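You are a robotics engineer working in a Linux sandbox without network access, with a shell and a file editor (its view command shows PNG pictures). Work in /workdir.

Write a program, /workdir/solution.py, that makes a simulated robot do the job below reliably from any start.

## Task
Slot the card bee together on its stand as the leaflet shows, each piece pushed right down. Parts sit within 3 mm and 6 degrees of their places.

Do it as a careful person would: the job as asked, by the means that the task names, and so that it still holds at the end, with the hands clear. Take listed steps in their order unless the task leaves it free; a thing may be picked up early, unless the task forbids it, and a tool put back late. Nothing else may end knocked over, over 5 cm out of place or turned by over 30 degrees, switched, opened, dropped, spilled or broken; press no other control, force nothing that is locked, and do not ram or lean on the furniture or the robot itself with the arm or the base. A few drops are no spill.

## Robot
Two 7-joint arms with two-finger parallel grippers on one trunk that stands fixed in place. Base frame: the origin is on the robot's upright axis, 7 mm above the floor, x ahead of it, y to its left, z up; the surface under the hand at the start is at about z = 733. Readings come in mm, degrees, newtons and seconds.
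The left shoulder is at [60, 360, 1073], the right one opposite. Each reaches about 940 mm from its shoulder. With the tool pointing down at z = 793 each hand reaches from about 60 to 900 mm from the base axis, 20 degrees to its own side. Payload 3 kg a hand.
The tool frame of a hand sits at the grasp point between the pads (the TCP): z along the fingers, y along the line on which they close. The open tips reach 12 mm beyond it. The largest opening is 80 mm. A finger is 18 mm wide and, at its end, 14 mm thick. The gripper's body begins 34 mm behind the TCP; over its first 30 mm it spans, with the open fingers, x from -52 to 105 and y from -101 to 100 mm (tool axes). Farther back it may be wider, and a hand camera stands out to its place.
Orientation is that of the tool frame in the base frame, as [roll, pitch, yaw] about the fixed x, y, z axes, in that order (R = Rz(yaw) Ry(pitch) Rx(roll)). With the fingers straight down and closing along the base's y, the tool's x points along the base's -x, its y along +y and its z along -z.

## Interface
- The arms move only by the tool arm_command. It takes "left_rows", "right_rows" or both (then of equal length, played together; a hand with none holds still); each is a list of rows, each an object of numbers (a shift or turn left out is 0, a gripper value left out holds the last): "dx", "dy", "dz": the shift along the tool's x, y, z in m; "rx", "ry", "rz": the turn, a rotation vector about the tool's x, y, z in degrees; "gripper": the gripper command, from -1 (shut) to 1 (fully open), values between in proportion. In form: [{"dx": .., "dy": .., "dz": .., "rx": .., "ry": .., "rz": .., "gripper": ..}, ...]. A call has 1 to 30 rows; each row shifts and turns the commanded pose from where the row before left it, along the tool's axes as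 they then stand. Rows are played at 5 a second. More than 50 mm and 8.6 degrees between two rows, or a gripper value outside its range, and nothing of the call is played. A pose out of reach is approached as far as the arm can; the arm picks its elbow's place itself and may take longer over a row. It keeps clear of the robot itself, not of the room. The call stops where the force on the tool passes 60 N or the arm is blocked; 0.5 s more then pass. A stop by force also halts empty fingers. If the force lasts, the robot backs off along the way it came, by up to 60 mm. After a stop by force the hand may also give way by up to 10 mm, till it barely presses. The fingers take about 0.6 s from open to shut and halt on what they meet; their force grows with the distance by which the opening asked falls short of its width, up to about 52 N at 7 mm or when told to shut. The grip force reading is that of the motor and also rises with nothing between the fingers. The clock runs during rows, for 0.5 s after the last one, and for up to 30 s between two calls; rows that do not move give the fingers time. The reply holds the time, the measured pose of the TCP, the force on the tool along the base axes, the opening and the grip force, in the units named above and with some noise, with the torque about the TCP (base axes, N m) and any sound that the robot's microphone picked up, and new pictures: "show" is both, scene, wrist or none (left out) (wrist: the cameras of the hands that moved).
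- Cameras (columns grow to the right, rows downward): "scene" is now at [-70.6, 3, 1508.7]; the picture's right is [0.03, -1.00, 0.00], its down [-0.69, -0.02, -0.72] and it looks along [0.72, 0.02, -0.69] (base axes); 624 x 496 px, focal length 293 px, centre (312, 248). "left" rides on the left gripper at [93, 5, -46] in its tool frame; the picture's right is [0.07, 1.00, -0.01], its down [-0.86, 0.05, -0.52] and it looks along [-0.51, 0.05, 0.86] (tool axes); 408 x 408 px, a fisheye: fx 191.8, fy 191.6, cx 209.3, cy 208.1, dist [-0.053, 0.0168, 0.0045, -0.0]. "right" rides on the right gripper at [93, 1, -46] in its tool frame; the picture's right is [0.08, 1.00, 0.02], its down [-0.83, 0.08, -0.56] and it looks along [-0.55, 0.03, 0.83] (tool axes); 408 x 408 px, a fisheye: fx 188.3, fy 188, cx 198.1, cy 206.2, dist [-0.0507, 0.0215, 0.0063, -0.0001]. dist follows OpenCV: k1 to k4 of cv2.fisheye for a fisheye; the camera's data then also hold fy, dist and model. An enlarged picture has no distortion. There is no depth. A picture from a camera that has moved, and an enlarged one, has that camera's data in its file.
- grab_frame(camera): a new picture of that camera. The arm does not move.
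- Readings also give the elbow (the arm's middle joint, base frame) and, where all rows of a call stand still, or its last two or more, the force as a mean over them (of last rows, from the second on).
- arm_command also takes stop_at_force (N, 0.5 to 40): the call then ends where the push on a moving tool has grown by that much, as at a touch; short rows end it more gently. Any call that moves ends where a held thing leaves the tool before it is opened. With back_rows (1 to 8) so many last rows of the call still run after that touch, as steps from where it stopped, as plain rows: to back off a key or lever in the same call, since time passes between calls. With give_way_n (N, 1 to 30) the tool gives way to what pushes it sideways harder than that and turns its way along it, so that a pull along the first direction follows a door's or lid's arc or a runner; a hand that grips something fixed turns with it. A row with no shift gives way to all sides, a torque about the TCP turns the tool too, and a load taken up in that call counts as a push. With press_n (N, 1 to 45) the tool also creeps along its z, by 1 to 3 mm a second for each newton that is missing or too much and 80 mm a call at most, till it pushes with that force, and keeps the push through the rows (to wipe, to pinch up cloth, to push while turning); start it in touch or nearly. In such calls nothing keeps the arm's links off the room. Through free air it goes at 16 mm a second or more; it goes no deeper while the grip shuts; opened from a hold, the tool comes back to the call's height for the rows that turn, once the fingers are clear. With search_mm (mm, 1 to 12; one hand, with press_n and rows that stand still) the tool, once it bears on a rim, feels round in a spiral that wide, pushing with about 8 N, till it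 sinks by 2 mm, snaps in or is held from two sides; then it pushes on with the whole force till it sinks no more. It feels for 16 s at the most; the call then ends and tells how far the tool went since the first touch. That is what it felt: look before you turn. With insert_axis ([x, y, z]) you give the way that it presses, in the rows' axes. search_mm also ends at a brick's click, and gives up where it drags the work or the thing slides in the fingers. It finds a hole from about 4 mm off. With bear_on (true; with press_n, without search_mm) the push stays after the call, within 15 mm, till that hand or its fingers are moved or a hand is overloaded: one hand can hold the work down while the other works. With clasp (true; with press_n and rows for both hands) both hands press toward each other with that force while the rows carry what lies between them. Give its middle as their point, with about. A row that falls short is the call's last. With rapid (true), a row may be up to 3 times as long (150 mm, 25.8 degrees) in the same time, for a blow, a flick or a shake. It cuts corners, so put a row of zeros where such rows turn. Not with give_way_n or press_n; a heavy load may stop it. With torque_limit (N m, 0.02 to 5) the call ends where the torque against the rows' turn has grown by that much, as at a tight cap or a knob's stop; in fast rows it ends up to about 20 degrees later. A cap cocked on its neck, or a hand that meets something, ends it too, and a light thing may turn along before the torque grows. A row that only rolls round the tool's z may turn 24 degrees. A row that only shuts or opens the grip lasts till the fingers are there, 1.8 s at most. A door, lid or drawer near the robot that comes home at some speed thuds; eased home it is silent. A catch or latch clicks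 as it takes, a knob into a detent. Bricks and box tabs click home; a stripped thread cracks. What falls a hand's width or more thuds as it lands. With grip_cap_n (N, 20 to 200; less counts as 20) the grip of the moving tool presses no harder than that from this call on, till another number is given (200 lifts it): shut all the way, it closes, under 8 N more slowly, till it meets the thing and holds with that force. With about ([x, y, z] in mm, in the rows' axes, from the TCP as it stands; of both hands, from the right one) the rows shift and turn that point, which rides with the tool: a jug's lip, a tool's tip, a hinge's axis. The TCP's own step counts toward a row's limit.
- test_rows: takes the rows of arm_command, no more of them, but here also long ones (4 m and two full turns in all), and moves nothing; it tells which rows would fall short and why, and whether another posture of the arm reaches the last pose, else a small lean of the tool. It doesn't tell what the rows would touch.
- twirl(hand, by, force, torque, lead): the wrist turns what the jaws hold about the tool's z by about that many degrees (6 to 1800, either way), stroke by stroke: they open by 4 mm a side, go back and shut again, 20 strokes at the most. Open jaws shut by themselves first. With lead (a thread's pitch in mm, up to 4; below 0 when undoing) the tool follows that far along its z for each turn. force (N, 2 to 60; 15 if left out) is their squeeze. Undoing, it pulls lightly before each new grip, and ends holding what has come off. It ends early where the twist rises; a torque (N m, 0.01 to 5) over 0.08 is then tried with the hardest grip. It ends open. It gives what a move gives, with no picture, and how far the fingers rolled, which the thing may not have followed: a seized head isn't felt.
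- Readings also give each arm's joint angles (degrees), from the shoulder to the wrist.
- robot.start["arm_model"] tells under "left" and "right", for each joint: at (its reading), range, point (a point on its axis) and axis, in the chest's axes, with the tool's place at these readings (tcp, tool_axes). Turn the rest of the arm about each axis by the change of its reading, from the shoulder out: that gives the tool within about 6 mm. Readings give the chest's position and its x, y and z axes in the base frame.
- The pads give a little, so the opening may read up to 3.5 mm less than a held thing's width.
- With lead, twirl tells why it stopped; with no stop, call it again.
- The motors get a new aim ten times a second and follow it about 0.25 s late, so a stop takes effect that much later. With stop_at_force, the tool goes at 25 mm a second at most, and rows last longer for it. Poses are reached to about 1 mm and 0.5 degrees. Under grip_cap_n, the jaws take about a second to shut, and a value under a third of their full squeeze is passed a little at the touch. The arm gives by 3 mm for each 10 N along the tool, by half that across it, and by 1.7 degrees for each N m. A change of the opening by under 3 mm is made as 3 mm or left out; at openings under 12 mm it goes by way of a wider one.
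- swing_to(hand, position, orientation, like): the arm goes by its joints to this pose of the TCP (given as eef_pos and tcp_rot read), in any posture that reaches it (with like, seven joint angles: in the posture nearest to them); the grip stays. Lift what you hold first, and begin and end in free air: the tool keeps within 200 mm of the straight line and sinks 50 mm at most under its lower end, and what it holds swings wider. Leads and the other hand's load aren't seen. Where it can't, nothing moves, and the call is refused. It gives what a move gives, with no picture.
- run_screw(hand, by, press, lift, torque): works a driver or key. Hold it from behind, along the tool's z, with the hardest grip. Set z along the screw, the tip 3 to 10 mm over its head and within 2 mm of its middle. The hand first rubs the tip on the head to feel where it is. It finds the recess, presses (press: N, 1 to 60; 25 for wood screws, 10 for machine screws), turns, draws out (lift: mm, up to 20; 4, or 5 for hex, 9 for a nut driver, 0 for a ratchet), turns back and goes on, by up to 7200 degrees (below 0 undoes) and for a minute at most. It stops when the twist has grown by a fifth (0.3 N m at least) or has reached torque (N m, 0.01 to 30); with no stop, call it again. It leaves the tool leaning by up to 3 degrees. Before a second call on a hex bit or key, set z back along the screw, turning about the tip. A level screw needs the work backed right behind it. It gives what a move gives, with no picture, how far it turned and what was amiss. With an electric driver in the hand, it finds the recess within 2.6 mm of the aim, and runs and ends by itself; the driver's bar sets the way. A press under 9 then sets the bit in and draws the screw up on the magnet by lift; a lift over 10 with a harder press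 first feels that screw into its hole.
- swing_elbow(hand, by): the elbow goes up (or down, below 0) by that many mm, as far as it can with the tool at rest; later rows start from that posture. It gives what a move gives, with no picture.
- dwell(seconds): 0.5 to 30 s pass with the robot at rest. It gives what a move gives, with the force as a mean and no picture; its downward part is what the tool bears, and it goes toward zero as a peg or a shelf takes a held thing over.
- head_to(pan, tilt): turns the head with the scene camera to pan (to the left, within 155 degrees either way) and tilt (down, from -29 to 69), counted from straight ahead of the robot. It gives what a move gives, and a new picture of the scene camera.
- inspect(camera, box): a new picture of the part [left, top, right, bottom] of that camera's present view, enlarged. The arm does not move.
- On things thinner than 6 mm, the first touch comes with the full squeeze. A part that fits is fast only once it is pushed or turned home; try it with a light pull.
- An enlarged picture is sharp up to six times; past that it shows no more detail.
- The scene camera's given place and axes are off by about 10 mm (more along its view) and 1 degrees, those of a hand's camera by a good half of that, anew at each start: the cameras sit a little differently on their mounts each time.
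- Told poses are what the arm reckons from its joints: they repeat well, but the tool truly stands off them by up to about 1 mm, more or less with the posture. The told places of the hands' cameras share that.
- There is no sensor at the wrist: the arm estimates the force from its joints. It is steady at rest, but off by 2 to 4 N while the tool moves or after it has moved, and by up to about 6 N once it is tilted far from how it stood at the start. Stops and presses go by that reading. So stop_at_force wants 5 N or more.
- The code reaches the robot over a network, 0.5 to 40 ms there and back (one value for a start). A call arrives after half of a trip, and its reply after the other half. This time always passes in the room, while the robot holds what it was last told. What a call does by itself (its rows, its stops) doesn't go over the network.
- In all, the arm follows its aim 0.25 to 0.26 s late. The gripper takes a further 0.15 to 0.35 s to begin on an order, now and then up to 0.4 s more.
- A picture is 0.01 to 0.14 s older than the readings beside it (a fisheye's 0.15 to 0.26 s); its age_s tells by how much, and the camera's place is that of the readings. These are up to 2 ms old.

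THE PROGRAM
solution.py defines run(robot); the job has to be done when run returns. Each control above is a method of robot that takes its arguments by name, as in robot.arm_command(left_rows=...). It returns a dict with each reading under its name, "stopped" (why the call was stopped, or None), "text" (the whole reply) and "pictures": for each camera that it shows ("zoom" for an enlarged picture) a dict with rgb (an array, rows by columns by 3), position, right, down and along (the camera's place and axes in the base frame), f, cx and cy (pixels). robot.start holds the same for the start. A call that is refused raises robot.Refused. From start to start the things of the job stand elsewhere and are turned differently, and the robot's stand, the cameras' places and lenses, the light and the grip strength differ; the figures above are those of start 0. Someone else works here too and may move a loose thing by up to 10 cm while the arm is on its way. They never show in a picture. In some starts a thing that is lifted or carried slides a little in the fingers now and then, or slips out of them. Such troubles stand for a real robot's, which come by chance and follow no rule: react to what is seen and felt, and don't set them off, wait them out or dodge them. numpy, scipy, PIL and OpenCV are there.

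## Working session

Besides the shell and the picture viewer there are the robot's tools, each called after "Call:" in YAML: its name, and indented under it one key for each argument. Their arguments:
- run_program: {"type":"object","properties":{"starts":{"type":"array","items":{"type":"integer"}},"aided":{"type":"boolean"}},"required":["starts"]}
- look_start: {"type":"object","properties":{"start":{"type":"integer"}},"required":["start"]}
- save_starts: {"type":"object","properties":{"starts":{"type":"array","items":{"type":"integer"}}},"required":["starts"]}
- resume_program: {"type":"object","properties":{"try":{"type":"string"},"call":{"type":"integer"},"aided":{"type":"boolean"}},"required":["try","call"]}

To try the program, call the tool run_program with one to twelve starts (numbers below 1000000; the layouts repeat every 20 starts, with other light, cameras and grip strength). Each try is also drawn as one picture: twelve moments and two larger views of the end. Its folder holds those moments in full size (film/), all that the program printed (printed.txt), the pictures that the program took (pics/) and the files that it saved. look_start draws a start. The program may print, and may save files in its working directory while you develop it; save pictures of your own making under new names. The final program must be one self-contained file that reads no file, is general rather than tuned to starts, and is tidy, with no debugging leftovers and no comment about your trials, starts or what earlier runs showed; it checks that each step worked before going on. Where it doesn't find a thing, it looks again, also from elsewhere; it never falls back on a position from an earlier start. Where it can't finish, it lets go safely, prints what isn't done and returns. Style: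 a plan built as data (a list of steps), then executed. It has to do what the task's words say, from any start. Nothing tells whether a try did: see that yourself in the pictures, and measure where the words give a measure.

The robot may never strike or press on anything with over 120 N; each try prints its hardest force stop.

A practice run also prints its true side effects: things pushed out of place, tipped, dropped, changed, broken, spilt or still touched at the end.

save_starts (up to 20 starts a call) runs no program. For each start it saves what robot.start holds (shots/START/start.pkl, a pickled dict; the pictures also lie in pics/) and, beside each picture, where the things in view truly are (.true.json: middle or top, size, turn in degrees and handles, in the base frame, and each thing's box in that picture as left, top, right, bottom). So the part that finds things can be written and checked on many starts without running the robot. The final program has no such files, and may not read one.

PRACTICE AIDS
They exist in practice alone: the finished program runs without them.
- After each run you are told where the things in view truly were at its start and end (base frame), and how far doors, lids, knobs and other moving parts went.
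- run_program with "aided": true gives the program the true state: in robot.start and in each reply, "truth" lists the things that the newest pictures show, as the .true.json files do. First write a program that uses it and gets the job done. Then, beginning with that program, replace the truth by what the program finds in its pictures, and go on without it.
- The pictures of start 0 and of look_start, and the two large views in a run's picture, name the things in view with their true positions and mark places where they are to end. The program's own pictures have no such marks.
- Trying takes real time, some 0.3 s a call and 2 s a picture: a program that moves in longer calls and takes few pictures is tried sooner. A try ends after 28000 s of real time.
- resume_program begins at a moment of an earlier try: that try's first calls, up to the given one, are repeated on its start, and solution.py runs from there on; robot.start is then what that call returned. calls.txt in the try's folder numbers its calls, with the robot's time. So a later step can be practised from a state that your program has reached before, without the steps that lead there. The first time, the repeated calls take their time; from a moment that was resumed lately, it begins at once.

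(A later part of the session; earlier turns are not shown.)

```bash
cd /workdir && cat src/c_robot.py && cat src/f_job.py
```

```text
# ---------------------------------------------------------------------------- the arms

REACH = 778.0


def pointing_down(place, heading):
    """The tool pose with the fingers straight down and the hand's camera towards `heading`."""
    return shift(*place) @ turn("z", heading) @ turn("x", 180)


def pressing(spot, heading, lean):
    """The tool pose in which the finger tips rest on the spot by one edge, slanting towards `heading`."""
    return pointing_down(spot, heading) @ turn("y", lean) @ shift(x=FINGER.high[0] * np.sign(lean), z=-TIP)


def hand_heading(pose):
    return heading_of(pose[:3, 0] + np.cross(UP, pose[:3, 1]))


def hand_tilt(pose):
    return angle_between(pose[:3, 2], -UP)


def wrist_of(pose):
    return moved(pose, (0, 0, -210))


def hand_parts(pose, opening):
    fingers = [Part(FINGER, local=pose @ turn("z", side) @ shift(y=opening / 2)) for side in (0, 180)]
    return fingers + [Part(PALM, local=pose)]


class Arm:
    """One arm. Every move starts from the measured pose, so errors do not add up."""

    def __init__(self, robot, name):
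        self.robot, self.name = robot, name
        self.side = 1 if name == "left" else -1
        self.shoulder = np.array([60.0, 360.0 * self.side, 1073.0])
        self.tool, self.swaying = Frame(), False
        self.read(robot.start)
        self.lens = robot.start["pictures"][name]
        self.camera_in_tool = np.linalg.inv(self.tool.pose) @ camera_pose(self.lens)

    def read(self, reply):
        self.tool.local = shift(*reply[self.name + "_eef_pos"]) @ turn("xyz", reply[self.name + "_tcp_rot"])
        self.opening = reply[self.name + "_grip_width"]
        self.force = np.array(reply[self.name + "_ft_force"])
        self.elbow = np.array(reply[self.name + "_elbow"])
        self.joints = reply[self.name + "_joint angles"]

    @property
    def parts(self):
        """The two fingers, the palm and the links, as they stand now."""
        ends = self.shoulder, wrist_of(self.tool.pose)
        return hand_parts(self.tool.pose, self.opening) + [
            Part(LINK, local=shift(*self.elbow) @ turn_onto(UP, end - self.elbow)) for end in ends]

    def play(self, rows, **options):
        """Plays the rows; False if they were stopped."""
        for first in range(0, len(rows), 30):
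            reply = self.robot.arm_command(**{self.name + "_rows": rows[first:first + 30]}, **options)
            self.read(reply)
            self.swaying = any(abs(rows[-1].get(axis, 0)) > 0.002 for axis in ("dx", "dy", "dz"))
            if reply["stopped"]:
                return False
        return True

    def poses_between(self, start, end, pace, twist):
        """Poses on the straight way to `end`, turning the way round that the wrist allows."""
        swing = self.wrist_turn(end) - self.wrist_turn(start) + self.bearing(end) - self.bearing(start)
        if abs(swing) < 120:
            return poses_along(start, end, pace, twist)
        halfway = shift(*(end - start)[:3, 3] / 2) @ about(start[:3, 3], turn("z", swing / 2)) @ start
        return poses_along(start, halfway, pace, twist) + poses_along(halfway, end, pace, twist)

    def rows_through(self, start, waypoints, pace, twist):
        poses = [start]
        for waypoint in waypoints:
            poses += self.poses_between(poses[-1], waypoint, pace, twist)
        steps = [step_between(*pair) / (1000, 1000, 1000, 1, 1, 1) for pair in itertools.pairwise(poses)]
        return [dict(zip(("dx", "dy", "dz", "rx", "ry", "rz"), step.tolist())) for step in steps]

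    def move(self, *waypoints, pace=40.0, twist=8.0, **options):
        """Moves through the poses by `pace` mm and `twist` degrees a row; False if it was stopped."""
        return self.play(self.rows_through(self.tool.pose, waypoints, pace, twist), **options)

    def go(self, *waypoints, **options):
        """Moves where nothing should stop the arm."""
        if not self.move(*waypoints, **options):
            raise Trouble(f"the {self.name} arm was stopped on its way")
        if norm(self.tool.place - waypoints[-1][:3, 3]) > 12:
            raise Trouble(f"the {self.name} arm fell short of its aim")

    def rise(self, height, pace):
        self.go(shift(z=height) @ self.tool.pose, pace=pace)

    def settle(self, pose, within=(0.35, 0.35, 0.8)):
        """Corrects what is left of a move."""
        for _ in range(4):
            miss = np.abs(step_between(self.tool.pose, pose))
            if (miss[:3] < within).all() and miss[3:].max() < 0.6:
                return
            self.go(pose, pace=5)

    def grip(self, opening, **options):
        if not opening or abs(opening - self.opening) > 1:
            self.play([{"gripper": opening / 40 - 1}], **options)

    def straighten(self, pose):
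        """Swings the arm back to its plain posture, with the elbow on top, if the upper arm has twisted."""
        if abs(self.joints[2]) > 45:
            before = self.joints  # DEBUG
            plain = [-self.side * self.bearing(pose), 0, 0, 135, 0, 50, self.side * self.wrist_turn(pose) - 45]
            with contextlib.suppress(self.robot.Refused):
                self.read(self.robot.swing_to(
                    hand=self.name, position=pose[:3, 3].tolist(), like=np.array(plain).tolist(),
                    orientation=Rotation.from_matrix(pose[:3, :3]).as_euler("xyz", degrees=True).tolist()))
            DEBUG('straighten', self.name, before, self.joints)

    def raise_elbow(self):
        with contextlib.suppress(self.robot.Refused):
            self.read(self.robot.swing_elbow(hand=self.name, by=200))

    def bearing(self, pose):
        return heading_of(pose[:3, 3] - self.shoulder)

    def wrist_turn(self, pose):
        """How far the wrist is turned from the middle of its range with the tool at this pose."""
        return wrapped(hand_heading(pose) - self.bearing(pose) - (180 - 45 * self.side))

    def distance_to(self, place):
        return norm((place - self.shoulder)[..., :2])

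    def reaches(self, pose):
        return 305 < self.distance_to(wrist_of(pose)) < REACH + 15 and abs(self.wrist_turn(pose)) < 150

    def could_follow(self, waypoints):
        rows = self.rows_through(self.tool.pose, waypoints, 2000, 90)
        return "short" not in self.robot.test_rows(**{self.name + "_rows": rows})["text"]


# ---------------------------------------------------------------------------- building the bee

# A place in the bee: the kind of piece, the kind it is slotted onto, and where and how turned it sits there.
Joint = namedtuple("Joint", "shape host x z heading")
MIDDLE = Joint(LARGE_DISC, BODY, 0, 0, 90)
NEAT, PASSABLE = 0.6, 0.9
BEE_HEADING = -65.0
BEE_OUTLINE = np.array([(-103, 0, 0), (99, 0, 0), *itertools.product((-75, 0, 70), (-45, 45), [0])])


class Builder(Handler):
    """The steps of the job."""

    def __init__(self, robot):
        super().__init__(robot)
        self.site, self.stand_set = None, False
        self.vantage = Frame()
        self.mounted = {}

    # -- setting out the work

    @property
    def rack_drawn(self):
        return self.rack.local[:3, 3] - self.rack_home

    def best_layout(self):
        """How far to slide the rack, and a site for the stand, so that all is in reach and has room."""
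        outline = BEE_OUTLINE * self.size.value
        sites = self.table.pose @ table_poses(range(320, 760, 10), range(-400, 200, 10), [BEE_HEADING])
        outlines = swept(sites, outline)
        usable = ((self.arm.distance_to(outlines[:, 2:]).max(axis=1) < REACH)
                  & (self.off_rack(outlines + self.rack_drawn).min(axis=1) > 15))
        sites = self.stand.pose[None] if self.stand_set else sites[usable]
        outlines = swept(sites, outline)
        holders = self.rack.outside([(x, y + 10, 0) for _, x, y, *_ in STOCK])
        options = []
        for slide in itertools.product(range(0, -200, -20), range(0, 440, 20), [0]):
            if self.arm.distance_to(holders + slide).max() < REACH:
                gaps = self.off_rack(outlines - slide).min(axis=1)
                costs = (np.maximum(0, 260 - self.inland(sites[:, :3, 3])) + np.maximum(0, 130 - gaps) + 999 * (gaps < 85)
                         + 999 * (sites[:, 1, 3] > self.rack.place[1] + slide[1] - 250)
                         + (80 + 0.15 * norm(slide)) * any(slide)
                         + 3 * max(0, self.arm.distance_to(holders + slide).max() - REACH + 15))
                options.append((costs.min(), slide, np.argmin(costs)))
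        cost, slide, index = min(options, default=(999, 0, 0))
        if cost >= 999:
            raise Trouble("there is no room to build")
        return np.array(slide), sites[index]

    def slide_rack(self, slide, pace):
        """Slides the rack by the free strip along its front."""
        stock, home = self.riders(self.rack)[1:], self.rack.place

        def merit(way):
            return all(map(self.arm.reaches, way)), min(*self.hand_clearance(way[:1], 76, stock),
                                                        *self.hand_clearance(way[1:], 76, self.others(self.rack)))

        presses = [pressing(self.rack.outside((x, -114, 8)), heading_of(-self.rack.pose[:, 1]), lean)
                   for x in (52, 7, -38) for lean in (-10, -15, -20)]
        self.stroke(max(([press, shift(*slide) @ press] for press in presses), key=merit), 76, 5.5, pace)
        self.rack.local = shift(*slide) @ self.rack.local
        self.park(self.arm)
        self.refind(self.rack)

    def make_room(self):
        """Slides the rack if its pieces are out of reach or leave no good site for the stand."""
        self.park(self.helper)
        for _ in range(3):
            slide, self.site = self.best_layout()
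            if not slide.any():
                return
            self.slide_rack(slide, pace=2)
        raise Trouble("the rack does not slide")

    def return_rack(self):
        for _ in range(3):
            if norm(self.rack_drawn) < 25:
                return
            self.park(self.helper)
            self.slide_rack(-self.rack_drawn * (1 - 10 / norm(self.rack_drawn)), pace=5)
        raise Trouble("the rack does not slide")

    def set_stand(self):
        """Carries the stand by its block to the site."""
        arm, site = self.helper, self.site
        if self.stand.pose[:3, 0] @ site[:3, 0] < 0:
            self.stand.local = self.stand.local @ turn("z", 180)
        holds = [pointing_down((0, 0, 32 * self.size.value - 1), side) for side in (0, 180)]
        hold = min(holds, key=lambda hold: max(abs(arm.wrist_turn(pose @ hold)) for pose in (self.stand.pose, site)))
        self.park(self.arm)
        arm.grip(55)
        self.travel(arm, shift(z=70) @ self.stand.pose @ hold)
        view = self.look(arm, self.stand.middle, 75)
        self.fit([self.stand], [view], {self.stand: 2 * ON_TABLE, view.stance: ARM_ERROR}, 6)
        if self.belief(self.stand, [view]) < SEEN:
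            raise Trouble("the stand is not where it was")
        if not arm.move(self.stand.pose @ hold, pace=5, stop_at_force=10):
            raise Trouble("the fingers met something above the stand")
        arm.grip(0)
        if not 20 < arm.opening < 34:
            raise Trouble("the stand's block is not between the fingers")
        halfway = poses_along(self.stand.pose, site, norm(site[:3, 3] - self.stand.place) / 2 + 1, 360)[0]
        detour = max(0, 100 - self.off_rack(np.linspace(self.stand.place, site[:3, 3], 9)[2:]).min()) * self.rack.pose[:3, 0]
        carried = (arm.move(shift(z=4) @ arm.tool.pose, pace=2)
                   and arm.move(*(shift(z=4) @ pose @ hold for pose in (shift(*2 * detour) @ halfway, site)), pace=20, twist=5))
        arm.move(shift(z=(site @ hold)[2, 3] - arm.tool.place[2]) @ arm.tool.pose, pace=2, stop_at_force=10)
        stood = arm.tool.pose @ np.linalg.inv(hold)
        self.stand.local = shift(*stood[:2, 3]) @ turn("z", heading_of(stood[:, 0]))
        arm.grip(80)
        if not carried:
            raise Trouble("the stand did not get to its site")
        self.stand_set = True
        self.post_helper()

    def post_helper(self):
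        """Puts the right hand where its camera sees the faces of all the bee's pieces."""
        aim = self.stand.place + 75 * UP
        post = self.lookout(self.helper, aim, heading_of(self.stand.pose[:, 0]) - 45, 420, 0.55, -25)
        if np.abs(step_between(self.helper.tool.pose, post)).max() > 40:
            self.helper.grip(80)
            self.travel(self.helper, post)
            self.vantage = Frame()
            view = self.watch(self.stand.place + 45 * UP)
            self.fit(self.riders(self.stand), [view], {self.vantage: 3 * ARM_ERROR, self.stand: ON_TABLE}, 10, 600)
            DEBUG('post', self.vantage.place, self.belief(self.stand, [view]), views=[view])
            if self.belief(self.stand, [view]) < SEEN:
                raise Trouble("the stand is not where it was")

    def watch(self, target):
        view = self.look(self.helper, target, 95)
        view.stance = self.vantage
        return view

    # -- slotting a piece in

    def host_of(self, joint):
        return next(part for part in (self.stand, *self.mounted.values()) if part.shape is joint.host)

    def seats_of(self, joint):
        """Where the joint's piece belongs; all but the body are the same either way round."""
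        seat = self.host_of(joint).pose @ shift(*np.multiply((joint.x, 0, joint.z), self.size.value))
        return [seat @ turn("z", joint.heading + flip) for flip in ((0,) if joint.shape is BODY else (0, 180))]

    def seat_of(self, joint, piece):
        return max(self.seats_of(joint), key=lambda seat: seat[:3, 0] @ piece.pose[:3, 0])

    def misfit(self, joint, piece):
        return step_between(self.seat_of(joint, piece), piece.pose)

    def lead_of(self, joint):
        """How far above its seat the piece begins to enter."""
        skin = joint.host.skin
        mouth = skin[norm(skin[:, :2] - (joint.x, 0)) < 7, 2].max()
        return (mouth - joint.z - joint.shape.low[2]) * self.size.value

    def is_in_slot(self, joint, piece):
        miss = self.misfit(joint, piece)
        return piece in self.things and norm(miss[:2]) < 10 and abs(miss[2]) < self.lead_of(joint) - 5 and norm(miss[3:]) < 25

    def error_of(self, joint):
        """What share of the tolerance the mounted piece uses up; a wing also answers for its disc."""
        miss = self.misfit(joint, self.mounted[joint])
        return max(norm(miss[:2]) / 3, miss[2] / 2.2, norm(miss[3:]) / 6, joint.shape is WING and self.error_of(MIDDLE))

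    def sight_joint(self, joint, piece):
        """Measures the held piece against its slot, with the cameras of both hands."""
        host = self.host_of(joint)
        mouth = self.seat_of(joint, piece)[:3, 3] + (self.lead_of(joint) + piece.shape.low[2] * self.size.value) * UP
        views = [self.watch(mouth), self.look(self.arm, mouth, 75)]
        bee = [part for part in self.things if host.rides_on(part)]
        b = [self.stand.pose, piece.local, host.local, self.vantage.place]  # DEBUG
        self.fit(self.riders(self.stand), views, {self.stand: 2 * ON_TABLE, self.vantage: ARM_ERROR}, 7, 400)
        if self.try_poses(piece, views[:1], [piece.pose], 4 * IN_PLANE) < SURE:
            self.find(piece, views[:1], scatter(piece.pose, 20 * IN_PLANE, 5000), 3 * IN_PLANE)
        self.fit(bee + [piece], views, {**{part: PLAY for part in bee}, self.stand: (1, 1, 0.3, 0, 0, 0.5),
                                        piece: (1, 0.2, 1, 0.4, 1, 0.4), self.vantage: ARM_ERROR}, 2.5, 100)
        DEBUG('sight', step_between(b[0], self.stand.pose), step_between(b[1], piece.local), step_between(b[2], host.local), self.vantage.place - b[3], [round(self.belief(p, [v]), 2) for p in (host, piece) for v in views], views=views)
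        for part in (host, piece):
            if self.belief(part, views) < 0.6:
                raise Trouble(f"the {part.shape.name} is not where it should be")

    def above_seat(self, joint, piece, height):
        return self.seat_of(joint, piece) @ shift(z=height) @ np.linalg.inv(piece.local)

    def bring(self, joint, piece):
        """Carries the held piece to above its slot, clear of what is built so far."""
        top = max(thing.skin[:, 2].max() for thing in self.riders(self.stand))
        seats = self.seats_of(joint)
        tools = [seat @ np.linalg.inv(piece.local) for seat in seats]
        tool = max(tools, key=lambda tool: (self.arm.reaches(tool), self.merit_of(piece, tool, CARD) > -np.inf,
                                            min(norm(wrist_of(tool) - wrist_of(self.helper.tool.pose)), 240), -tool[0, 0]))
        self.carry(piece, shift(z=top + 22 - seats[0][2, 3] - piece.shape.low[2] * self.size.value) @ tool)

    def slot_in(self, joint, piece):
        """Lowers the held piece into its slot."""
        arm, lead = self.arm, self.lead_of(joint)
        self.sight_joint(joint, piece)
        arm.go(self.above_seat(joint, piece, self.misfit(joint, piece)[2]), pace=8, twist=4)
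        for _ in range(4):
            arm.move(self.above_seat(joint, piece, lead + 4), pace=5, stop_at_force=8)
            self.check_grip(piece)
            self.sight_joint(joint, piece)
            arm.settle(self.above_seat(joint, piece, lead + 2))
            if arm.move(self.above_seat(joint, piece, lead - 10), pace=2, stop_at_force=7):
                return
            self.check_grip(piece)
        raise Trouble(f"the {piece.shape.name} does not go into its slot")

    def check_grip(self, piece):
        if not self.holding():
            raise Trouble(f"the {piece.shape.name} slipped out of the fingers")

    def push_home(self, joint, piece):
        """Pushes the held piece right down in its slot and lets go of it."""
        arm = self.arm
        arm.move(self.above_seat(joint, piece, 2.5), pace=4, twist=2, stop_at_force=9)
        if self.misfit(joint, piece)[2] < 5:
            if joint.shape is WING:  # the disc has play, and the wing draws it square
                self.mounted[MIDDLE].put(self.seat_of(MIDDLE, self.mounted[MIDDLE]), self.host_of(MIDDLE))
            arm.settle(self.above_seat(joint, piece, 1.5), (0.4, 0.3, 1.0))
        free = arm.move(self.above_seat(joint, piece, -1.2), pace=1.5, stop_at_force=8)
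        DEBUG('home', free, self.misfit(joint, piece), arm.force, arm.opening)
        self.check_grip(piece)
        piece.put(piece.pose, self.host_of(joint))
        self.mounted[joint] = piece
        arm.grip(RELEASE_OPENING)
        arm.go(arm.tool.pose @ shift(z=-26), pace=4)

    def sight_bee(self, views, pieces):
        bee = self.riders(self.stand)
        stances = {view.stance: ARM_ERROR for view in views[:-1]}
        self.fit(bee, views, {self.stand: 1.5 * ON_TABLE, **stances}, 5, 200)
        for piece in pieces:
            self.fit(self.riders(piece), views, {piece: (1, 1, 2, 2, 2, 4)}, 6, 400)
        self.fit(bee, views, {**{part: PLAY for part in bee}, self.stand: (1, 1, 0.3, 0, 0, 0.5), **stances}, 2, 1)

    def true_up(self, joint):
        """Looks whether the piece sits right down and square, and sets it right if not."""
        piece = self.mounted[joint]
        for tries_left in (3, 2, 1, 0):
            pose = min((piece.pose @ hold for hold in self.holds_on(piece, [0])),
                       key=lambda pose: (not self.arm.reaches(pose), pose[0, 0]))
            own = self.look_aslant(piece, pose)
            views = [self.watch(piece.middle), own]
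            self.sight_bee(views, [piece.parent] * (joint.shape is WING) + [piece])
            DEBUG('seated', self.misfit(joint, piece), joint.shape is WING and self.misfit(MIDDLE, piece.parent), [round(self.belief(p, views), 2) for p in self.riders(self.stand)], views=views)
            if self.belief(piece, views) < 0.6:
                self.lose(piece)
                raise Trouble(f"the {piece.shape.name} is not in its place")
            hold = self.best_hold(piece, [self.seat_of(joint, piece)]) if tries_left else None
            if self.error_of(joint) < (PASSABLE if hold is None else NEAT):
                return
            if hold is None:
                raise Trouble(f"the {piece.shape.name} does not sit true")
            self.take(piece, hold)
            self.push_home(joint, piece)

    def piece_for(self, joint):
        """The piece to use: the one in hand, one that has fallen on or by the bee, else the handiest."""
        spare = [piece for piece in self.pieces if piece.shape is joint.shape and piece not in self.mounted.values()]
        return max(spare, key=lambda piece: (
            piece is self.held, piece in self.things, self.is_in_slot(joint, piece), self.off_bee(piece.middle) < 0,
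            self.best_hold(piece, self.seats_of(joint)) is not None))

    def mount(self, joint):
        piece = self.mounted.get(joint) or self.piece_for(joint)
        self.post_helper()
        if piece is not self.held and self.is_in_slot(joint, piece):
            piece.put(piece.pose, self.host_of(joint))
            self.mounted[joint] = piece
        else:
            if piece is not self.held:
                if piece.parent is self.rack and self.arm.distance_to(piece.middle) > REACH + 12:
                    self.make_room()
                self.fetch(piece, self.seats_of(joint))
                self.post_helper()
            self.bring(joint, piece)
            self.slot_in(joint, piece)
            self.push_home(joint, piece)
        self.true_up(joint)

    def inspect_bee(self):
        """Looks the whole bee over from three sides and sets right what has shifted."""
        self.post_helper()
        for limit in (NEAT, PASSABLE, PASSABLE):
            aim = self.host_of(MIDDLE).middle + 15 * UP
            views = [self.look_from(self.arm, aim, heading, 260, 125) for heading in (95, 165)]
            views.insert(0, self.watch(aim))
            self.sight_bee(views, [piece for piece in self.mounted.values() if piece.shape is not BODY])
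            for joint, piece in self.mounted.items():
                DEBUG('  bee', piece.shape.name, self.misfit(joint, piece), round(self.belief(piece, views), 2))
            DEBUG('inspected', views=views)
            if min(self.belief(piece, views) for piece in self.mounted.values()) < 0.55:
                raise Trouble("a piece of the bee is not in its place")
            crooked = [joint for joint, piece in self.mounted.items()
                       if self.error_of(joint) > limit and not (joint is MIDDLE and self.riders(piece)[1:])]
            if not crooked:
                return
            for joint in crooked:
                self.true_up(joint)
        raise Trouble("the bee does not sit true")

    # -- after a mishap

    def lose(self, piece):
        for rider in self.riders(piece):
            super().lose(rider)
        self.mounted = {joint: piece for joint, piece in self.mounted.items() if piece in self.things}

    def back_off(self):
        """Frees both hands from the work; a piece that is still held stays in the fingers."""
        self.arm.play([{}])
        self.helper.grip(80)
        for piece in self.pieces:
            if piece.parent is self.helper.tool or (piece is self.held and not self.holding()):
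                self.lose(piece)
        for arm in (self.helper, self.arm):
            if arm.tool.place[2] < self.table.place[2] + 200:
                way = -arm.tool.pose[:3, 2] + (UP if self.held else 0)
                arm.move(shift(*45 * unit(way)) @ arm.tool.pose, pace=6)
            if arm is self.helper:
                self.park(arm)

    def recover(self):
        self.back_off()
        self.take_stock()

    def clear_hands(self):
        self.back_off()
        if self.held:
            self.lay_down(self.held)
        self.park_both()


Step = namedtuple("Step", "title action joint", defaults=[None])
PLAN = [
    Step("find the things", Builder.survey),
    Step("bring the rack within reach", Builder.make_room),
    Step("set out the stand", Builder.set_stand),
    Step("body into the stand", Builder.mount, Joint(BODY, STAND, 12, 75, 0)),
    Step("large disc onto the middle", Builder.mount, MIDDLE),
    Step("front yellow disc", Builder.mount, Joint(YELLOW_DISC, BODY, -24, 0, 90)),
    Step("rear yellow disc", Builder.mount, Joint(YELLOW_DISC, BODY, 24, 0, 90)),
    Step("front small disc", Builder.mount, Joint(SMALL_DISC, BODY, -48, 0, 90)),
    Step("rear small disc", Builder.mount, Joint(SMALL_DISC, BODY, 48, 0, 90)),
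    Step("feelers onto the head", Builder.mount, Joint(FEELERS, BODY, -88, 12, 90)),
    Step("check what the wings will cover", Builder.inspect_bee),
    Step("far wing", Builder.mount, Joint(WING, LARGE_DISC, 17, 22, 90)),
    Step("near wing", Builder.mount, Joint(WING, LARGE_DISC, -17, 22, 90)),
    Step("slide the rack back", Builder.return_rack),
    Step("check the whole bee", Builder.inspect_bee),
    Step("hands clear", Builder.clear_hands),
]
TRIES = 8


def run(robot):
    execute(Builder(robot), set())


def execute(builder, done):
    robot, failures, troubled = builder.robot, Counter(), False

    def open_steps():
        return [step for step in PLAN if step not in done or (step.joint and step.joint not in builder.mounted)]

    while open_steps() and max(failures.values(), default=0) < TRIES:
        step = open_steps()[0]
        try:
            STEP(builder, step.title, done, troubled)
            if troubled and done:
                builder.recover()
            else:
                step.action(builder, *filter(None, [step.joint]))
                done.add(step)
            troubled = False
        except (Trouble, robot.Refused) as trouble:
            print(f"{step.title}: {trouble}")
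            DEBUG('TROUBLE', trouble)
            failures[step] += 1
            troubled = True
    if open_steps():
        print("Not done:", "; ".join(step.title for step in open_steps()[:-1]))
        try:
            builder.clear_hands()
        except (Trouble, robot.Refused) as trouble:
            print("The hands could not be cleared:", trouble)
```

```bash
cd /workdir && cat src/e_handling.py | head -c 29000
```

```text
# ---------------------------------------------------------------------------- handling the pieces

# Where the finger tips go on each kind of piece: beside its middle line, and above the end of its slot.
Grip = namedtuple("Grip", "beside above")
GRIPS = {BODY: Grip((-12,), 10), LARGE_DISC: Grip((0,), 28.5), YELLOW_DISC: Grip((-15, 15), 18),
         SMALL_DISC: Grip((-14, 14), 13), FEELERS: Grip((-17, 17), 31), WING: Grip((0,), 50)}
PICK_OPENING, RELEASE_OPENING, WIDE_OPENING, PUSH_OPENINGS = 12.0, 7.5, 24.0, (26.0, 6.0)
SKEW = 20.0
SKIM, HOVER = -0.8, -1.8


def planar(vectors):
    """Vectors seen from above, as complex numbers."""
    return vectors[..., 0] + 1j * vectors[..., 1]


def spatial(number):
    return np.array([number.real, number.imag, 0.0])


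# A way to guide a lying piece by its rim: the tool pose just clear of it, the one that bears on it, and the opening.
Cradle = namedtuple("Cradle", "clear bearing opening")


class Cradles:
    """The ways to set both open finger tips against the rim of a lying piece, without squeezing it."""

    def __init__(self, piece):
        self.piece = piece
        axes = np.exp(1j * np.radians(np.arange(0, 180, 6)))[:, None]
        lanes, half = np.arange(-piece.shape.radius - 20, piece.shape.radius + 20), FINGER.high[0]
        rim = piece.outside(piece.shape.edges.points[piece.shape.edges.colours == RIM])
        rim = (planar(rim - piece.middle) / axes)[:, None]
        across = np.where(np.abs(rim.real - lanes[:, None]) < half, rim.imag, np.nan)
        sides = np.array([np.fmin.reduce(across, axis=-1), np.fmax.reduce(across, axis=-1)])
        ahead, behind = (np.arctan((np.roll(sides, -step, axis=-1) - sides) / step) for step in (4, -4))
        normals = np.exp(0.5j * (ahead + behind)) * np.reshape((1j, -1j), (2, 1, 1))
        usable = ((np.abs(ahead - behind) < 0.6).all(axis=0) & (np.abs(normals.sum(axis=0)) > 0.9)
                  & (np.abs(sides[1] - sides[0] - 46) < 32))
        self.normals = (normals * axes)[:, usable]
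        self.contacts = ((lanes + half * np.clip(5 * normals.real, -1, 1) + 1j * sides) * axes)[:, usable]
        self.spots = ((lanes + 1j * sides.mean(axis=0)) * axes)[usable]
        self.headings = np.broadcast_to(np.angle(axes, deg=True), usable.shape)[usable]
        self.openings = (sides[1] - sides[0])[usable]

    def suiting(self, twist, exact):
        """Those that guide the piece along a twist, the best first.

        The body can also go top first with the tips behind its tab, and any way, though not exactly,
        with its neck loose between them."""
        piece, up = self.piece, self.piece.pose[:3, 2]
        travel = planar(moved(twist, piece.middle))
        force, moment = travel / abs(travel), twist[1, 0] / abs(travel) * (0.6 * piece.shape.radius) ** 2
        if piece.shape is BODY and abs(np.angle(force / planar(up), deg=True)) < 15 and abs(moment) < 16:
            behind = pressing(piece.outside((-14, 0, BODY.low[2])) - FINGER.high[0] * up, heading_of(up), 0)
            yield Cradle(shift(*-5 * up) @ behind, behind, 16)
        if piece.shape is BODY and not exact:
            loose = pressing(piece.outside((-62, 0, 0)), heading_of(up) + 90, 0)
            yield Cradle(loose, loose, 38 * piece.size.value + 4.5)
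        yield from self.forked(force, moment)

    def forked(self, force, moment):
        """The tips form a V that gives this force and moment with little friction."""
        moments = moment + np.reshape((-1, 1), (2, 1, 1)) * (0.4 * abs(moment) + 6)
        span = self.contacts[1] - self.contacts[0]
        second = span / np.abs(span) * (np.linspace(-1.2, 1.2, 25)[:, None]
                                        + 1j * (moments - (self.contacts[0].conj() * force).imag) / np.abs(span))
        slants = np.abs(np.angle([(force - second) / self.normals[0], second / self.normals[1]], deg=True))
        slants = slants.max(axis=0).min(axis=1).max(axis=0)
        order = np.argsort(slants + 10 * np.abs(np.abs(self.normals.sum(axis=0)) - 1.3) + 200 / self.openings)
        for index in order[slants[order] < 26][:60:6]:
            pose = pressing(self.piece.middle + spatial(self.spots[index]), self.headings[index], 0)
            yield Cradle(shift(*-7 * unit(spatial(self.normals[:, index].sum()))) @ pose, pose, self.openings[index])


class Handler(Workshop):
    """Gets a piece into the fingers, however it stands or lies, and carries it."""

    def holding(self):
        return 0.8 < self.arm.opening < 4.4

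    # -- a piece that stands

    def holds_on(self, piece, leans=(0, -25, 25, -50, 50)):
        """The ways to hold a piece for slotting it in, as tool poses in its frame."""
        grip = GRIPS[piece.shape]
        return [shift(*np.multiply((x, 0, grip.above), self.size.value)) @ turn("y", lean) @ pointing_down(TIP * UP, flip)
                for x in grip.beside for lean in leans for flip in (0, 180)]

    def merit_of(self, piece, pose, opening):
        """How well the hand gets to this pose at the piece; minus infinity if it does not."""
        if hand_tilt(pose) > 55 or not self.arm.reaches(pose):
            return -np.inf
        room = self.hand_clearance([pose @ shift(z=-back) for back in (0, 12, 30, 60)], opening, self.others(piece)).min()
        if room < 0:
            return -np.inf
        return (min(room, 3) - hand_tilt(pose) / 6 - abs(self.arm.wrist_turn(pose)) / 200
                - self.arm.distance_to(pose[:3, 3]) / 100)

    def best_hold(self, piece, seats):
        """The hold that suits both where the piece stands and one of the seats, or None."""
        if piece.upper_normal[2] > 0.5:
            return None
        options = []
        for hold in self.holds_on(piece):
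            merit = self.merit_of(piece, piece.pose @ hold, PICK_OPENING - 2)
            if merit > -np.inf:
                options.append((merit + max(self.merit_of(piece, seat @ hold, RELEASE_OPENING) for seat in seats), hold))
        merit, hold = max(options, key=lambda option: option[0], default=(-np.inf, None))
        return hold if merit > -np.inf else None

    def look_aslant(self, piece, pose):
        """A view of the piece's face from beside and above a tool pose at it."""
        sides = [shift(z=100) @ pose @ shift(y=side) for side in (-90, 90)]
        aside = min(sides, key=lambda side: self.arm.distance_to(side[:3, 3]) - 5 * side[2, 3])
        if norm((self.arm.tool.pose - pose)[:2, 3]) < 30:
            self.arm.go(shift(z=100) @ pose, aside)
        else:
            self.travel(self.arm, aside)
        return self.look(self.arm, piece.middle, 110)

    def take(self, piece, hold, opening=PICK_OPENING):
        """Grips a standing piece by its faces, well centred so that nothing is jolted."""
        arm, name = self.arm, piece.shape.name
        arm.grip(opening)
        views = [self.look_aslant(piece, piece.pose @ hold)]
        before = piece.pose  # DEBUG
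        base = next(base for base in (self.rack, self.stand, piece) if piece.rides_on(base))
        self.fit(self.riders(base), views, {base: 2.5 * ON_TABLE}, 8, 400)
        self.fit([piece], views, {piece: (1, 1, 0.5, 2, 1, 2)}, 5, 400)
        if self.belief(piece, views) < 0.6:
            DEBUG('take0', name, step_between(before, piece.pose), self.belief(piece, views), views=views)
            raise Trouble(f"the {name} is not where it was")
        arm.go(piece.pose @ hold @ shift(z=-70), piece.pose @ hold @ shift(z=-34), pace=25)
        arm.settle(piece.pose @ hold @ shift(z=-32), (1, 0.6, 3))
        views.append(self.look(arm, piece.middle + 10 * UP, 55))
        middle = piece.pose  # DEBUG
        self.fit(self.riders(base), views, {base: (1.5, 1.5, 0.4, 0, 0, 0.75), views[0].stance: 2 * ARM_ERROR}, 5, 400)
        self.fit([piece], views, {piece: (0.5, 1, 0.5, 1, 0.5, 1.5), views[0].stance: ARM_ERROR}, 4, 600)
        DEBUG('take', name, step_between(before, middle), step_between(middle, piece.pose), views[0].stance.place, [round(self.belief(piece, [v]), 2) for v in views], round(hand_tilt(piece.pose @ hold)), views=views)
        if self.belief(piece, views[1:]) < 0.6:
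            raise Trouble(f"the {name} is not where it was")
        if not arm.move(piece.pose @ hold @ shift(z=-26), piece.pose @ hold, pace=5, stop_at_force=8):
            raise Trouble(f"the fingers met something at the {name}")
        arm.settle(piece.pose @ hold, (1.0, 0.25, 1.0))
        self.close_on(piece)

    def close_on(self, piece):
        arm, opening = self.arm, self.arm.opening
        piece.put(piece.pose, arm.tool)
        arm.grip(0, grip_cap_n=60)
        if arm.opening > CARD + 1.4:  # a piece that is gripped askew needs room to swing
            arm.move(shift(z=12) @ arm.tool.pose, pace=3)
        if not self.holding():
            DEBUG('grip', arm.opening)
            arm.grip(opening)
            self.lose(piece)
            raise Trouble(f"the {piece.shape.name} is not alone between the fingers")
        normal = piece.local[:3, 1]
        piece.local = turn_onto(normal, (0, np.sign(normal[1]), 0)) @ piece.local
        piece.local[1, 3] = 0

    def carry(self, piece, end):
        """Takes the held piece to the tool pose `end`: clear of everything, low and over bare table where it can."""
        arm = self.arm
        start = shift(z=22) @ arm.tool.pose
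        places = [start[:3, 3]]
        for heading in hand_heading(start) + np.arange(0, 360, 45):
            line = start[:3, 3] + np.outer(np.arange(10, 400, 10), towards(heading))
            places.append(line[np.argmax(self.off_work(line) > 45)])
        places += [self.rack.outside((BOARD.high + 50) * (x, y, 0)) for x in (-1, 1) for y in (-1, 1)]
        beside = [self.stand.outside(towards(heading) * (195, 125, 0)) for heading in range(0, 360, 45)]
        lifts = [shift(*place[:2] - start[:2, 3], lift) @ start for place in places for lift in (0, 25, 50, 85)]
        turned = [shift(*place[:2] - end[:2, 3], height - end[2, 3]) @ end for place in places[1:] + beside
                  for height in (start[2, 3], start[2, 3] + 85, end[2, 3])]

        def toll(spots):
            return (1 + (spots[..., 2] - self.table.place[2]) / 50 + 9 * (self.inland(spots) < 90)
                    + 8 * (self.off_work(spots) < 25))

        way = self.way_through(lifts + turned + [end], moved(np.linalg.inv(arm.tool.pose), piece.skin[::2]),
                               self.others(piece) + [self.slab] + self.helper.parts[:3], toll,
                               lambda distance: np.minimum(1.5 + distance / 20, 7))
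        DEBUG('route', way and [(pose[:3, 3] - self.table.place).round().tolist() for pose in way])
        if way is None:
            high = self.table.place[2] + 260
            way = [start, *(shift(z=high - pose[2, 3]) @ pose for pose in (start, end)), end]
        arm.go(start, pace=6)
        arm.go(*way[1:], pace=22, twist=6)

    # -- a piece that lies

    def stroke(self, way, opening, depth, pace=5.0, widen=0.0):
        """Lowers the finger tips till they touch, aims `depth` below the touch, and follows the way."""
        arm = self.arm
        arm.grip(opening)
        height = self.touch_down(way[0])
        level = shift(z=0 if height is None else height - depth)
        for first, last in itertools.pairwise(way):
            if not arm.move(level @ first, level @ last, pace=pace, twist=pace / 2, stop_at_force=15 + 20 * (depth > 0)):
                break
        DEBUG('stroke', arm.name, way[0][:3, 3], round(hand_heading(way[0])), round(hand_tilt(way[0])), round(opening), height and round(height, 1), step_between(level @ way[-1], arm.tool.pose)[:3], arm.force)
        arm.grip(min(opening + widen, 80))
        arm.move(shift(z=depth + 5) @ arm.tool.pose, pace=1.5)
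        arm.go(arm.tool.pose @ shift(z=-100), pace=20)

    def sight_lying(self, piece):
        """Measures a piece that lies on the table near the hand."""
        near_bee = self.off_bee(piece.middle) < 160
        self.arm.go(shift(z=120 * near_bee) @ self.arm.tool.pose,
                    pointing_down(piece.middle + (115 + 120 * near_bee) * UP, hand_heading(self.arm.tool.pose)))
        view = self.look(self.arm, piece.middle, piece.shape.radius + 45)
        before = piece.pose  # DEBUG
        if self.try_poses(piece, [view], [piece.pose], 4 * IN_PLANE) < 0.85:
            self.find(piece, [view], scatter(piece.pose, (40, 0, 40, 0, 180, 0), 10000), 4 * IN_PLANE)
            self.find_turn(piece, [view], 2 * IN_PLANE)
        DEBUG('lying', step_between(before, piece.pose)[::2], round(self.belief(piece, [view]), 2), views=[view], extra=[self.slab])
        if self.belief(piece, [view]) < SEEN:
            raise Trouble(f"the {piece.shape.name} did not slide along")
        return view

    def push(self, piece, motions, exact=False):
        """Pushes a lying piece along an arc, by the first of the motions for which there is a cradle and room."""
        cradles, others = Cradles(piece), self.others(piece)
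        for motion in motions:
            twist = logm(motion).real
            length = norm(moved(twist, piece.middle))
            arc = expm(np.linspace(0, twist, 4 * int(max(length / 60, abs(twist[1, 0]) * 6) + 1) + 1))
            inland, room = self.inland(swept(arc, [piece.middle])), self.clearance(piece.skin[::2], arc, others)
            if (length < 0.5 or inland.min() < min(inland[0], inland[-1], 45) - 1
                    or (room < np.minimum(room[0] - 0.5 + np.linspace(0, length / 20, len(arc)), 8)).any()):
                continue
            for (clear, bearing, opening), flip in itertools.product(cradles.suiting(twist, exact), (0, 180)):
                way = [clear, *arc @ bearing, motion @ clear] @ turn("z", flip)
                if (all(map(self.arm.reaches, way)) and self.hand_clearance(way[:1], opening, [piece])[0] > 1.2
                        and self.hand_clearance(way, opening, others).min() > 2.5
                        and self.hand_clearance(way[-1:], opening + 16, others)[0] > 2.5):
                    DEBUG('push', piece.shape.name, piece.middle, moved(motion, piece.middle), round(np.degrees(twist[1, 0])))
                    self.stroke([way[0], *way[1::4], way[-1]], opening, SKIM, widen=16)
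                    piece.put(motion @ piece.pose, self.table)
                    return self.sight_lying(piece)
        return None

    def legs_towards(self, piece, goal):
        """Motions of a lying piece that bring it nearer to a pose, by way of bare table; the best first."""
        def toll(spots):
            return (1 + np.interp(self.off_work(spots), (0, 40, piece.shape.radius + 50), (60, 4, 0))
                    + np.interp(self.inland(spots), (0, 45, 90), (60, 4, 0))
                    + np.interp(self.arm.distance_to(spots), (320, 385, REACH - 100, REACH), (30, 0, 0, 10)))

        spots = np.array([piece.middle, moved(goal, piece.shape.middle * self.size.value)] + [
            piece.middle + length * towards(heading) for length in (45, 100, 170, 260) for heading in range(0, 360, 12)])
        costs = fares(spots, toll)
        left = dijkstra(costs, indices=1)
        swing = wrapped(heading_of(goal[:, 2]) - heading_of(piece.pose[:, 2]))
        legs = [(left[index] + 2 * abs(wrapped(swing - part)), index, part) for index in range(1, len(spots))
                for part in {np.clip(swing, -100, 100), swing / 2, 0, -35, 35}
                if norm(spots[index] - spots[0]) < 300 and (index == 1 or self.inland(spots[index]) > 45)]
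        for rest, index, part in sorted(legs, key=lambda leg: leg[0] + 0.7 * costs[0, leg[1]] + self.variety.uniform(0, 25)):
            if rest < left[0] + 2 * abs(swing) + 100:
                yield shift(*(spots[index] - spots[0])[:2]) @ about(piece.middle, turn("z", part))

    def pass_on(self, piece):
        """Pushes a lying piece to the working arm's free place; False if it was not moved."""
        for leg in range(12):
            way = (self.bay - piece.middle)[:2]
            if norm(way) < 70 or not self.push(piece, self.legs_towards(piece, shift(*way) @ piece.pose)):
                break
        return leg > 0

    def brink_grip(self, piece):
        """The level tool pose for taking a piece at the front or the left edge, and that edge."""
        margin = max(piece.shape.high[0], -piece.shape.low[0]) + 35
        options = []
        for inward, along, heading in (((1, 0, 0), (0, -1, 0), -SKEW), ((0, -1, 0), (1, 0, 0), SKEW - 90)):
            spot = np.multiply(along, margin) + CARD / 2 * UP
            pose = self.slab.pose @ pointing_down(spot, heading - 90) @ turn("x", 90) @ shift(z=-TIP - 7.5)
            edge = (np.multiply(along, margin - 25), np.multiply(along, margin + 110)), inward
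            options.append((abs(self.arm.distance_to(pose[:3, 3]) - 400), pose, edge))
        for _, pose, edge in sorted(options, key=lambda option: option[0]):
            if self.arm.could_follow([one @ shift(z=-45) for one in self.raising(pose, 70)[::-1]] + [pose]):
                return np.linalg.inv(self.slab.pose) @ pose, edge
        raise Trouble("the table's edge is out of reach")

    @staticmethod
    def raising(pose, length):
        """Tool poses that raise a lying piece like a lid, about a line `length` ahead of the level hand."""
        ahead, hinge = pose[:3, 2], moved(pose, (0, 0, length))
        axis = unit(np.cross(UP, ahead))
        return [shift(*(60 * ahead + 10 * UP) * angle / 90) @ about(hinge, poses_from([0, 0, 0, *angle * axis])) @ pose
                for angle in range(0, 91, 18)]

    def sight_edge(self, ends, inward):
        view = self.look_from(self.arm, self.slab.outside(np.mean(ends, axis=0)), 180 if inward[1] else 90, 280, 150)
        before = self.slab.pose  # DEBUG
        self.find_table_edge(view, ends, inward, np.arange(-40, 40, 1.0), np.arange(-2, 2.1, 0.5))
        self.fit([self.slab], [view], {self.slab: 2 * ON_TABLE}, 5)
        DEBUG('edge', inward, step_between(before, self.slab.pose), views=[view], extra=[self.slab])

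    def push_to_brink(self, piece):
        """Pushes a lying piece till its top juts over the table's edge; returns the hold there, or None."""
        level, edge = self.brink_grip(piece)
        self.sight_edge(*edge)
        holds = [hold for hold in self.holds_on(piece, [0]) if (piece.pose @ hold)[2, 1] * level[2, 1] > 0]

        def short_of_brink(hold, distance):
            return self.slab.pose @ level @ shift(z=distance) @ np.linalg.inv(hold)

        hold = max(holds, key=lambda hold: self.inland(moved(short_of_brink(hold, 0), piece.shape.middle)))
        for _ in range(18):
            pose = piece.pose @ hold
            miss = step_between(self.slab.pose @ level, pose)
            gap = -self.inland(moved(pose, [(-9, 0, TIP), (9, 0, TIP)])).max()
            DEBUG('miss', miss[::2], round(gap, 1))
            if abs(miss[4]) < 11 + miss[2] / 15 and abs(miss[0]) < 25 and miss[2] < 110:
                if 2 < gap < 7:
                    return hold
                aim = pose @ shift(z=gap - 4.5 + 10 * (gap < -25))
                view = self.push(piece, [aim @ turn("y", -share * miss[4]) @ np.linalg.inv(pose) for share in (1, 0.5, 0)],
                                 exact=gap < 2)
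                if view:
                    self.fit([self.slab], [view], {self.slab: ON_TABLE}, 3)
                    continue
            if not self.push(piece, self.legs_towards(piece, short_of_brink(hold, 75))):
                break
        return None

    def take_at_brink(self, piece):
        """Takes a lying piece by its faces at the table's edge. The right arm only passes it on to the left."""
        arm = self.arm
        if arm.side < 0:
            return self.pass_on(piece)
        hold = self.push_to_brink(piece)
        if hold is None:
            return False
        pose = shift(z=1) @ piece.pose @ hold
        arc = self.raising(pose, hold[2, 3] - piece.shape.low[2] * self.size.value)
        arm.grip(WIDE_OPENING)
        self.travel(arm, arc[-1] @ shift(z=-45))
        arm.go(*(one @ shift(z=-45) for one in arc[::-1]), twist=6)
        arm.settle(pose @ shift(z=-40), (1, 1, 2))
        arm.move(pose, pace=5, stop_at_force=10)
        self.close_on(piece)
        arm.go(*(shift(z=4) @ one for one in arc), pace=12, twist=6)
        arm.raise_elbow()
        return True

    # -- a piece that leans or is lodged

    def slides_of(self, piece):
        """Straight slides towards the bare table, the better ones first: the way, its shifts, and the gain at each."""
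        base = self.rack if self.off_rack(piece.middle) < self.off_bee(piece.middle) else self.stand
        slides, skin = [], piece.skin[::3]
        for heading in heading_of(base.pose[:, 0]) + np.arange(0, 360, 15):
            shifts = np.array([shift(*length * towards(heading)) for length in range(0, 150, 6)])
            room, middles = self.clearance(skin, shifts, self.others(piece)), swept(shifts, [piece.middle])[:, 0]
            gains = np.minimum(self.off_work(swept(shifts, skin)), 50).mean(axis=1) - np.arange(len(shifts))
            free = (room > min(-2.5, room[0] - 1)) & (self.inland(middles) > 45)
            slides.append((towards(heading), shifts, (gains - gains[0]) * np.cumprod(free)))
        slides.sort(key=lambda slide: -slide[2].max() * self.variety.uniform(0.8, 1))
        return [slide for slide in slides[:10] if slide[2].max() > max(3, slides[0][2].max() / 3)]

    def slide_from(self, piece, spots, shifts, gains, opening, depth, overlap=0):
        """Makes a slide with the finger tips on the first of the spots at which the hand has room for it."""
        def has_room(poses, things):
            return (self.hand_clearance(poses, opening, things + [self.slab]) > 1.2) & [*map(self.arm.reaches, poses)]

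        for lean in (12 * (depth > 0), -20, 20, -42, 42):
            poses = np.array([pressing(spot, heading_of(shifts[1, :, 3]) + swing, lean)
                              for swing in (0, 180, 30, -150, -30, 150, 90, -90) for spot in spots])
            for pose in poses[has_room(poses, self.others(piece) + [piece] * (depth < 0))][:6]:
                met = self.hand_clearance(shifts[:6] @ shift(z=overlap) @ pose, opening, [piece]) < 0.3
                way = shifts @ shifts[np.argmax(met)] @ pose
                gained = gains * np.cumprod(has_room([pose @ shift(z=-25), *way], self.others(piece)))[1:] * met.any()
                if gained.max() > max(3, gains.max() / 3):
                    DEBUG('slide', piece.shape.name, depth, overlap, lean, round(gained.max()), shifts[np.argmax(gained), :2, 3])
                    self.stroke([pose, way[np.argmax(gained)]], opening, depth, 4)
                    piece.put(shifts[np.argmax(gained)] @ piece.pose, self.table)
                    return True
        return False

    def shove_clear(self, piece):
        """Pushes a piece by its rim off what it lies on or against, with the tips as far down as there is room."""
        middle_plane, slides = piece.outside(piece.shape.skin * (1, 0, 1)), self.slides_of(piece)
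        for sink, opening in itertools.product((16, 10, 6, 3, 0), PUSH_OPENINGS):
            for way, shifts, gains in slides:
                lane = middle_plane[np.abs((middle_plane - piece.middle) @ np.cross(UP, way)) < 10]
                rear = lane[lane @ way < (lane @ way).min() + 3].mean(axis=0)
                spots = [rear - back * way + aside * np.cross(UP, way) - sink * UP
                         for back, aside in ((14, 0), (22, 0), (7, 0), (14, -7), (14, 7))]
                if self.slide_from(piece, spots, shifts, gains, opening, HOVER, sink / 3):
                    return True
        return False

    def drag_clear(self, piece):
        """Draws a piece a short way by a light press on its face, where its rim is out of reach."""
        faces = piece.shape.faces
        inner = (faces.normals @ piece.pose[2, :3] > 0.6) & (piece.shape.solids[0].flat_distance(faces.points) < -4)
        spots = piece.outside(faces.points[inner])
        spots = spots[np.argsort(norm(spots - piece.middle) + 4 * spots[:, 2])][::len(spots) // 8 + 1]
        return inner.any() and any(self.slide_from(piece, spots, shifts[:6], gains[:6], min(PUSH_OPENINGS), 3)
                                   for _, shifts, gains in self.slides_of(piece)[:4])

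    def pinches_on(self, piece):
        """Ways to pinch whatever part of a piece is uppermost, as tool poses."""
        normal, skin = piece.upper_normal, piece.skin
        level = unit(np.cross(normal, UP))
        plane = np.eye(4)
        plane[:3] = np.c_[level, normal, np.cross(level, normal), piece.middle]
        slant = 90 - angle_between(normal, UP)
        for lean, across in itertools.product((0, -25, 25), (0, -10, 10, -20, 20, -40, 40)):
            lane = plane @ turn("y", lean) @ shift(x=across)
            points = moved(np.linalg.inv(lane), skin)
            top = points[np.abs(points[:, 0]) < 3, 2].max(initial=-999)
            if (piece.distance(moved(lane, [(x, 0, top - 7) for x in (-3, 0, 3)])) < 0).sum() >= 2:
                for mismatch, flip in itertools.product({min(slant, limit) for limit in (0, 12, 25)}, (0, 180)):
                    yield lane @ shift(z=top - 6) @ turn("x", -mismatch) @ pointing_down((TIP - 7) * UP, flip)

    def fish_out(self, piece):
        """Pinches a piece that cannot be used as it stands, and lays it on the bare table."""
        options = [(self.merit_of(piece, pose, 18) - norm((pose[:3, 3] - piece.middle)[:2]) / 30
                    - 20 * abs(pose[:3, 2] @ piece.upper_normal), pose) for pose in self.pinches_on(piece)]
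        merit, pose = max(options, key=lambda option: option[0], default=(-np.inf, None))
        if merit == -np.inf:
            return False
        self.take(piece, np.linalg.inv(piece.pose) @ pose, 18)
        self.lay_down(piece)
        return True

    def lay_down(self, piece):
        """Lays the held piece on the arm's free place, tipping it away from the edges."""
        arm = self.arm
        pose = pointing_down(self.bay, 225) @ turn("x", -25)
        lowest = moved(pose @ piece.local, piece.shape.skin * self.size.value)[:, 2].min()
        pose = shift(z=max(self.table.place[2] - lowest + 2, 25)) @ pose
        self.carry(piece, shift(z=20) @ pose)
        arm.move(pose, pace=4, stop_at_force=8)
        arm.grip(70)
        self.lose(piece)
        arm.rise(60, pace=15)

    def retrieve(self, piece):
        """Brings a piece that cannot be taken as it is a stage further, in the best way for which there is room."""
        flat = piece.skin[:, 2].max() < self.table.place[2] + 2 * CARD
        try:
            for action in (self.take_at_brink if flat else self.fish_out, self.shove_clear, self.drag_clear):
                for self.arm, self.helper in (self.arms, self.arms[::-1]):
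                    self.park_both()
                    if action(piece):
                        return
        finally:
            self.arm, self.helper = self.arms
        raise Trouble(f"there is no room for the fingers at the {piece.shape.name}")

    def fetch(self, piece, seats):
        """Gets the piece into the fingers so that it can be put into one of the seats."""
        for _ in range(8):
            if piece not in self.things:
                raise Trouble(f"the {piece.shape.name} was not found")
            hold = self.best_hold(piece, seats)
            if hold is None:
                self.retrieve(piece)
            else:
                self.take(piece, hold)
            if self.held:
                return
            self.take_stock()
        raise Trouble(f"the {piece.shape.name} does not come free")
```

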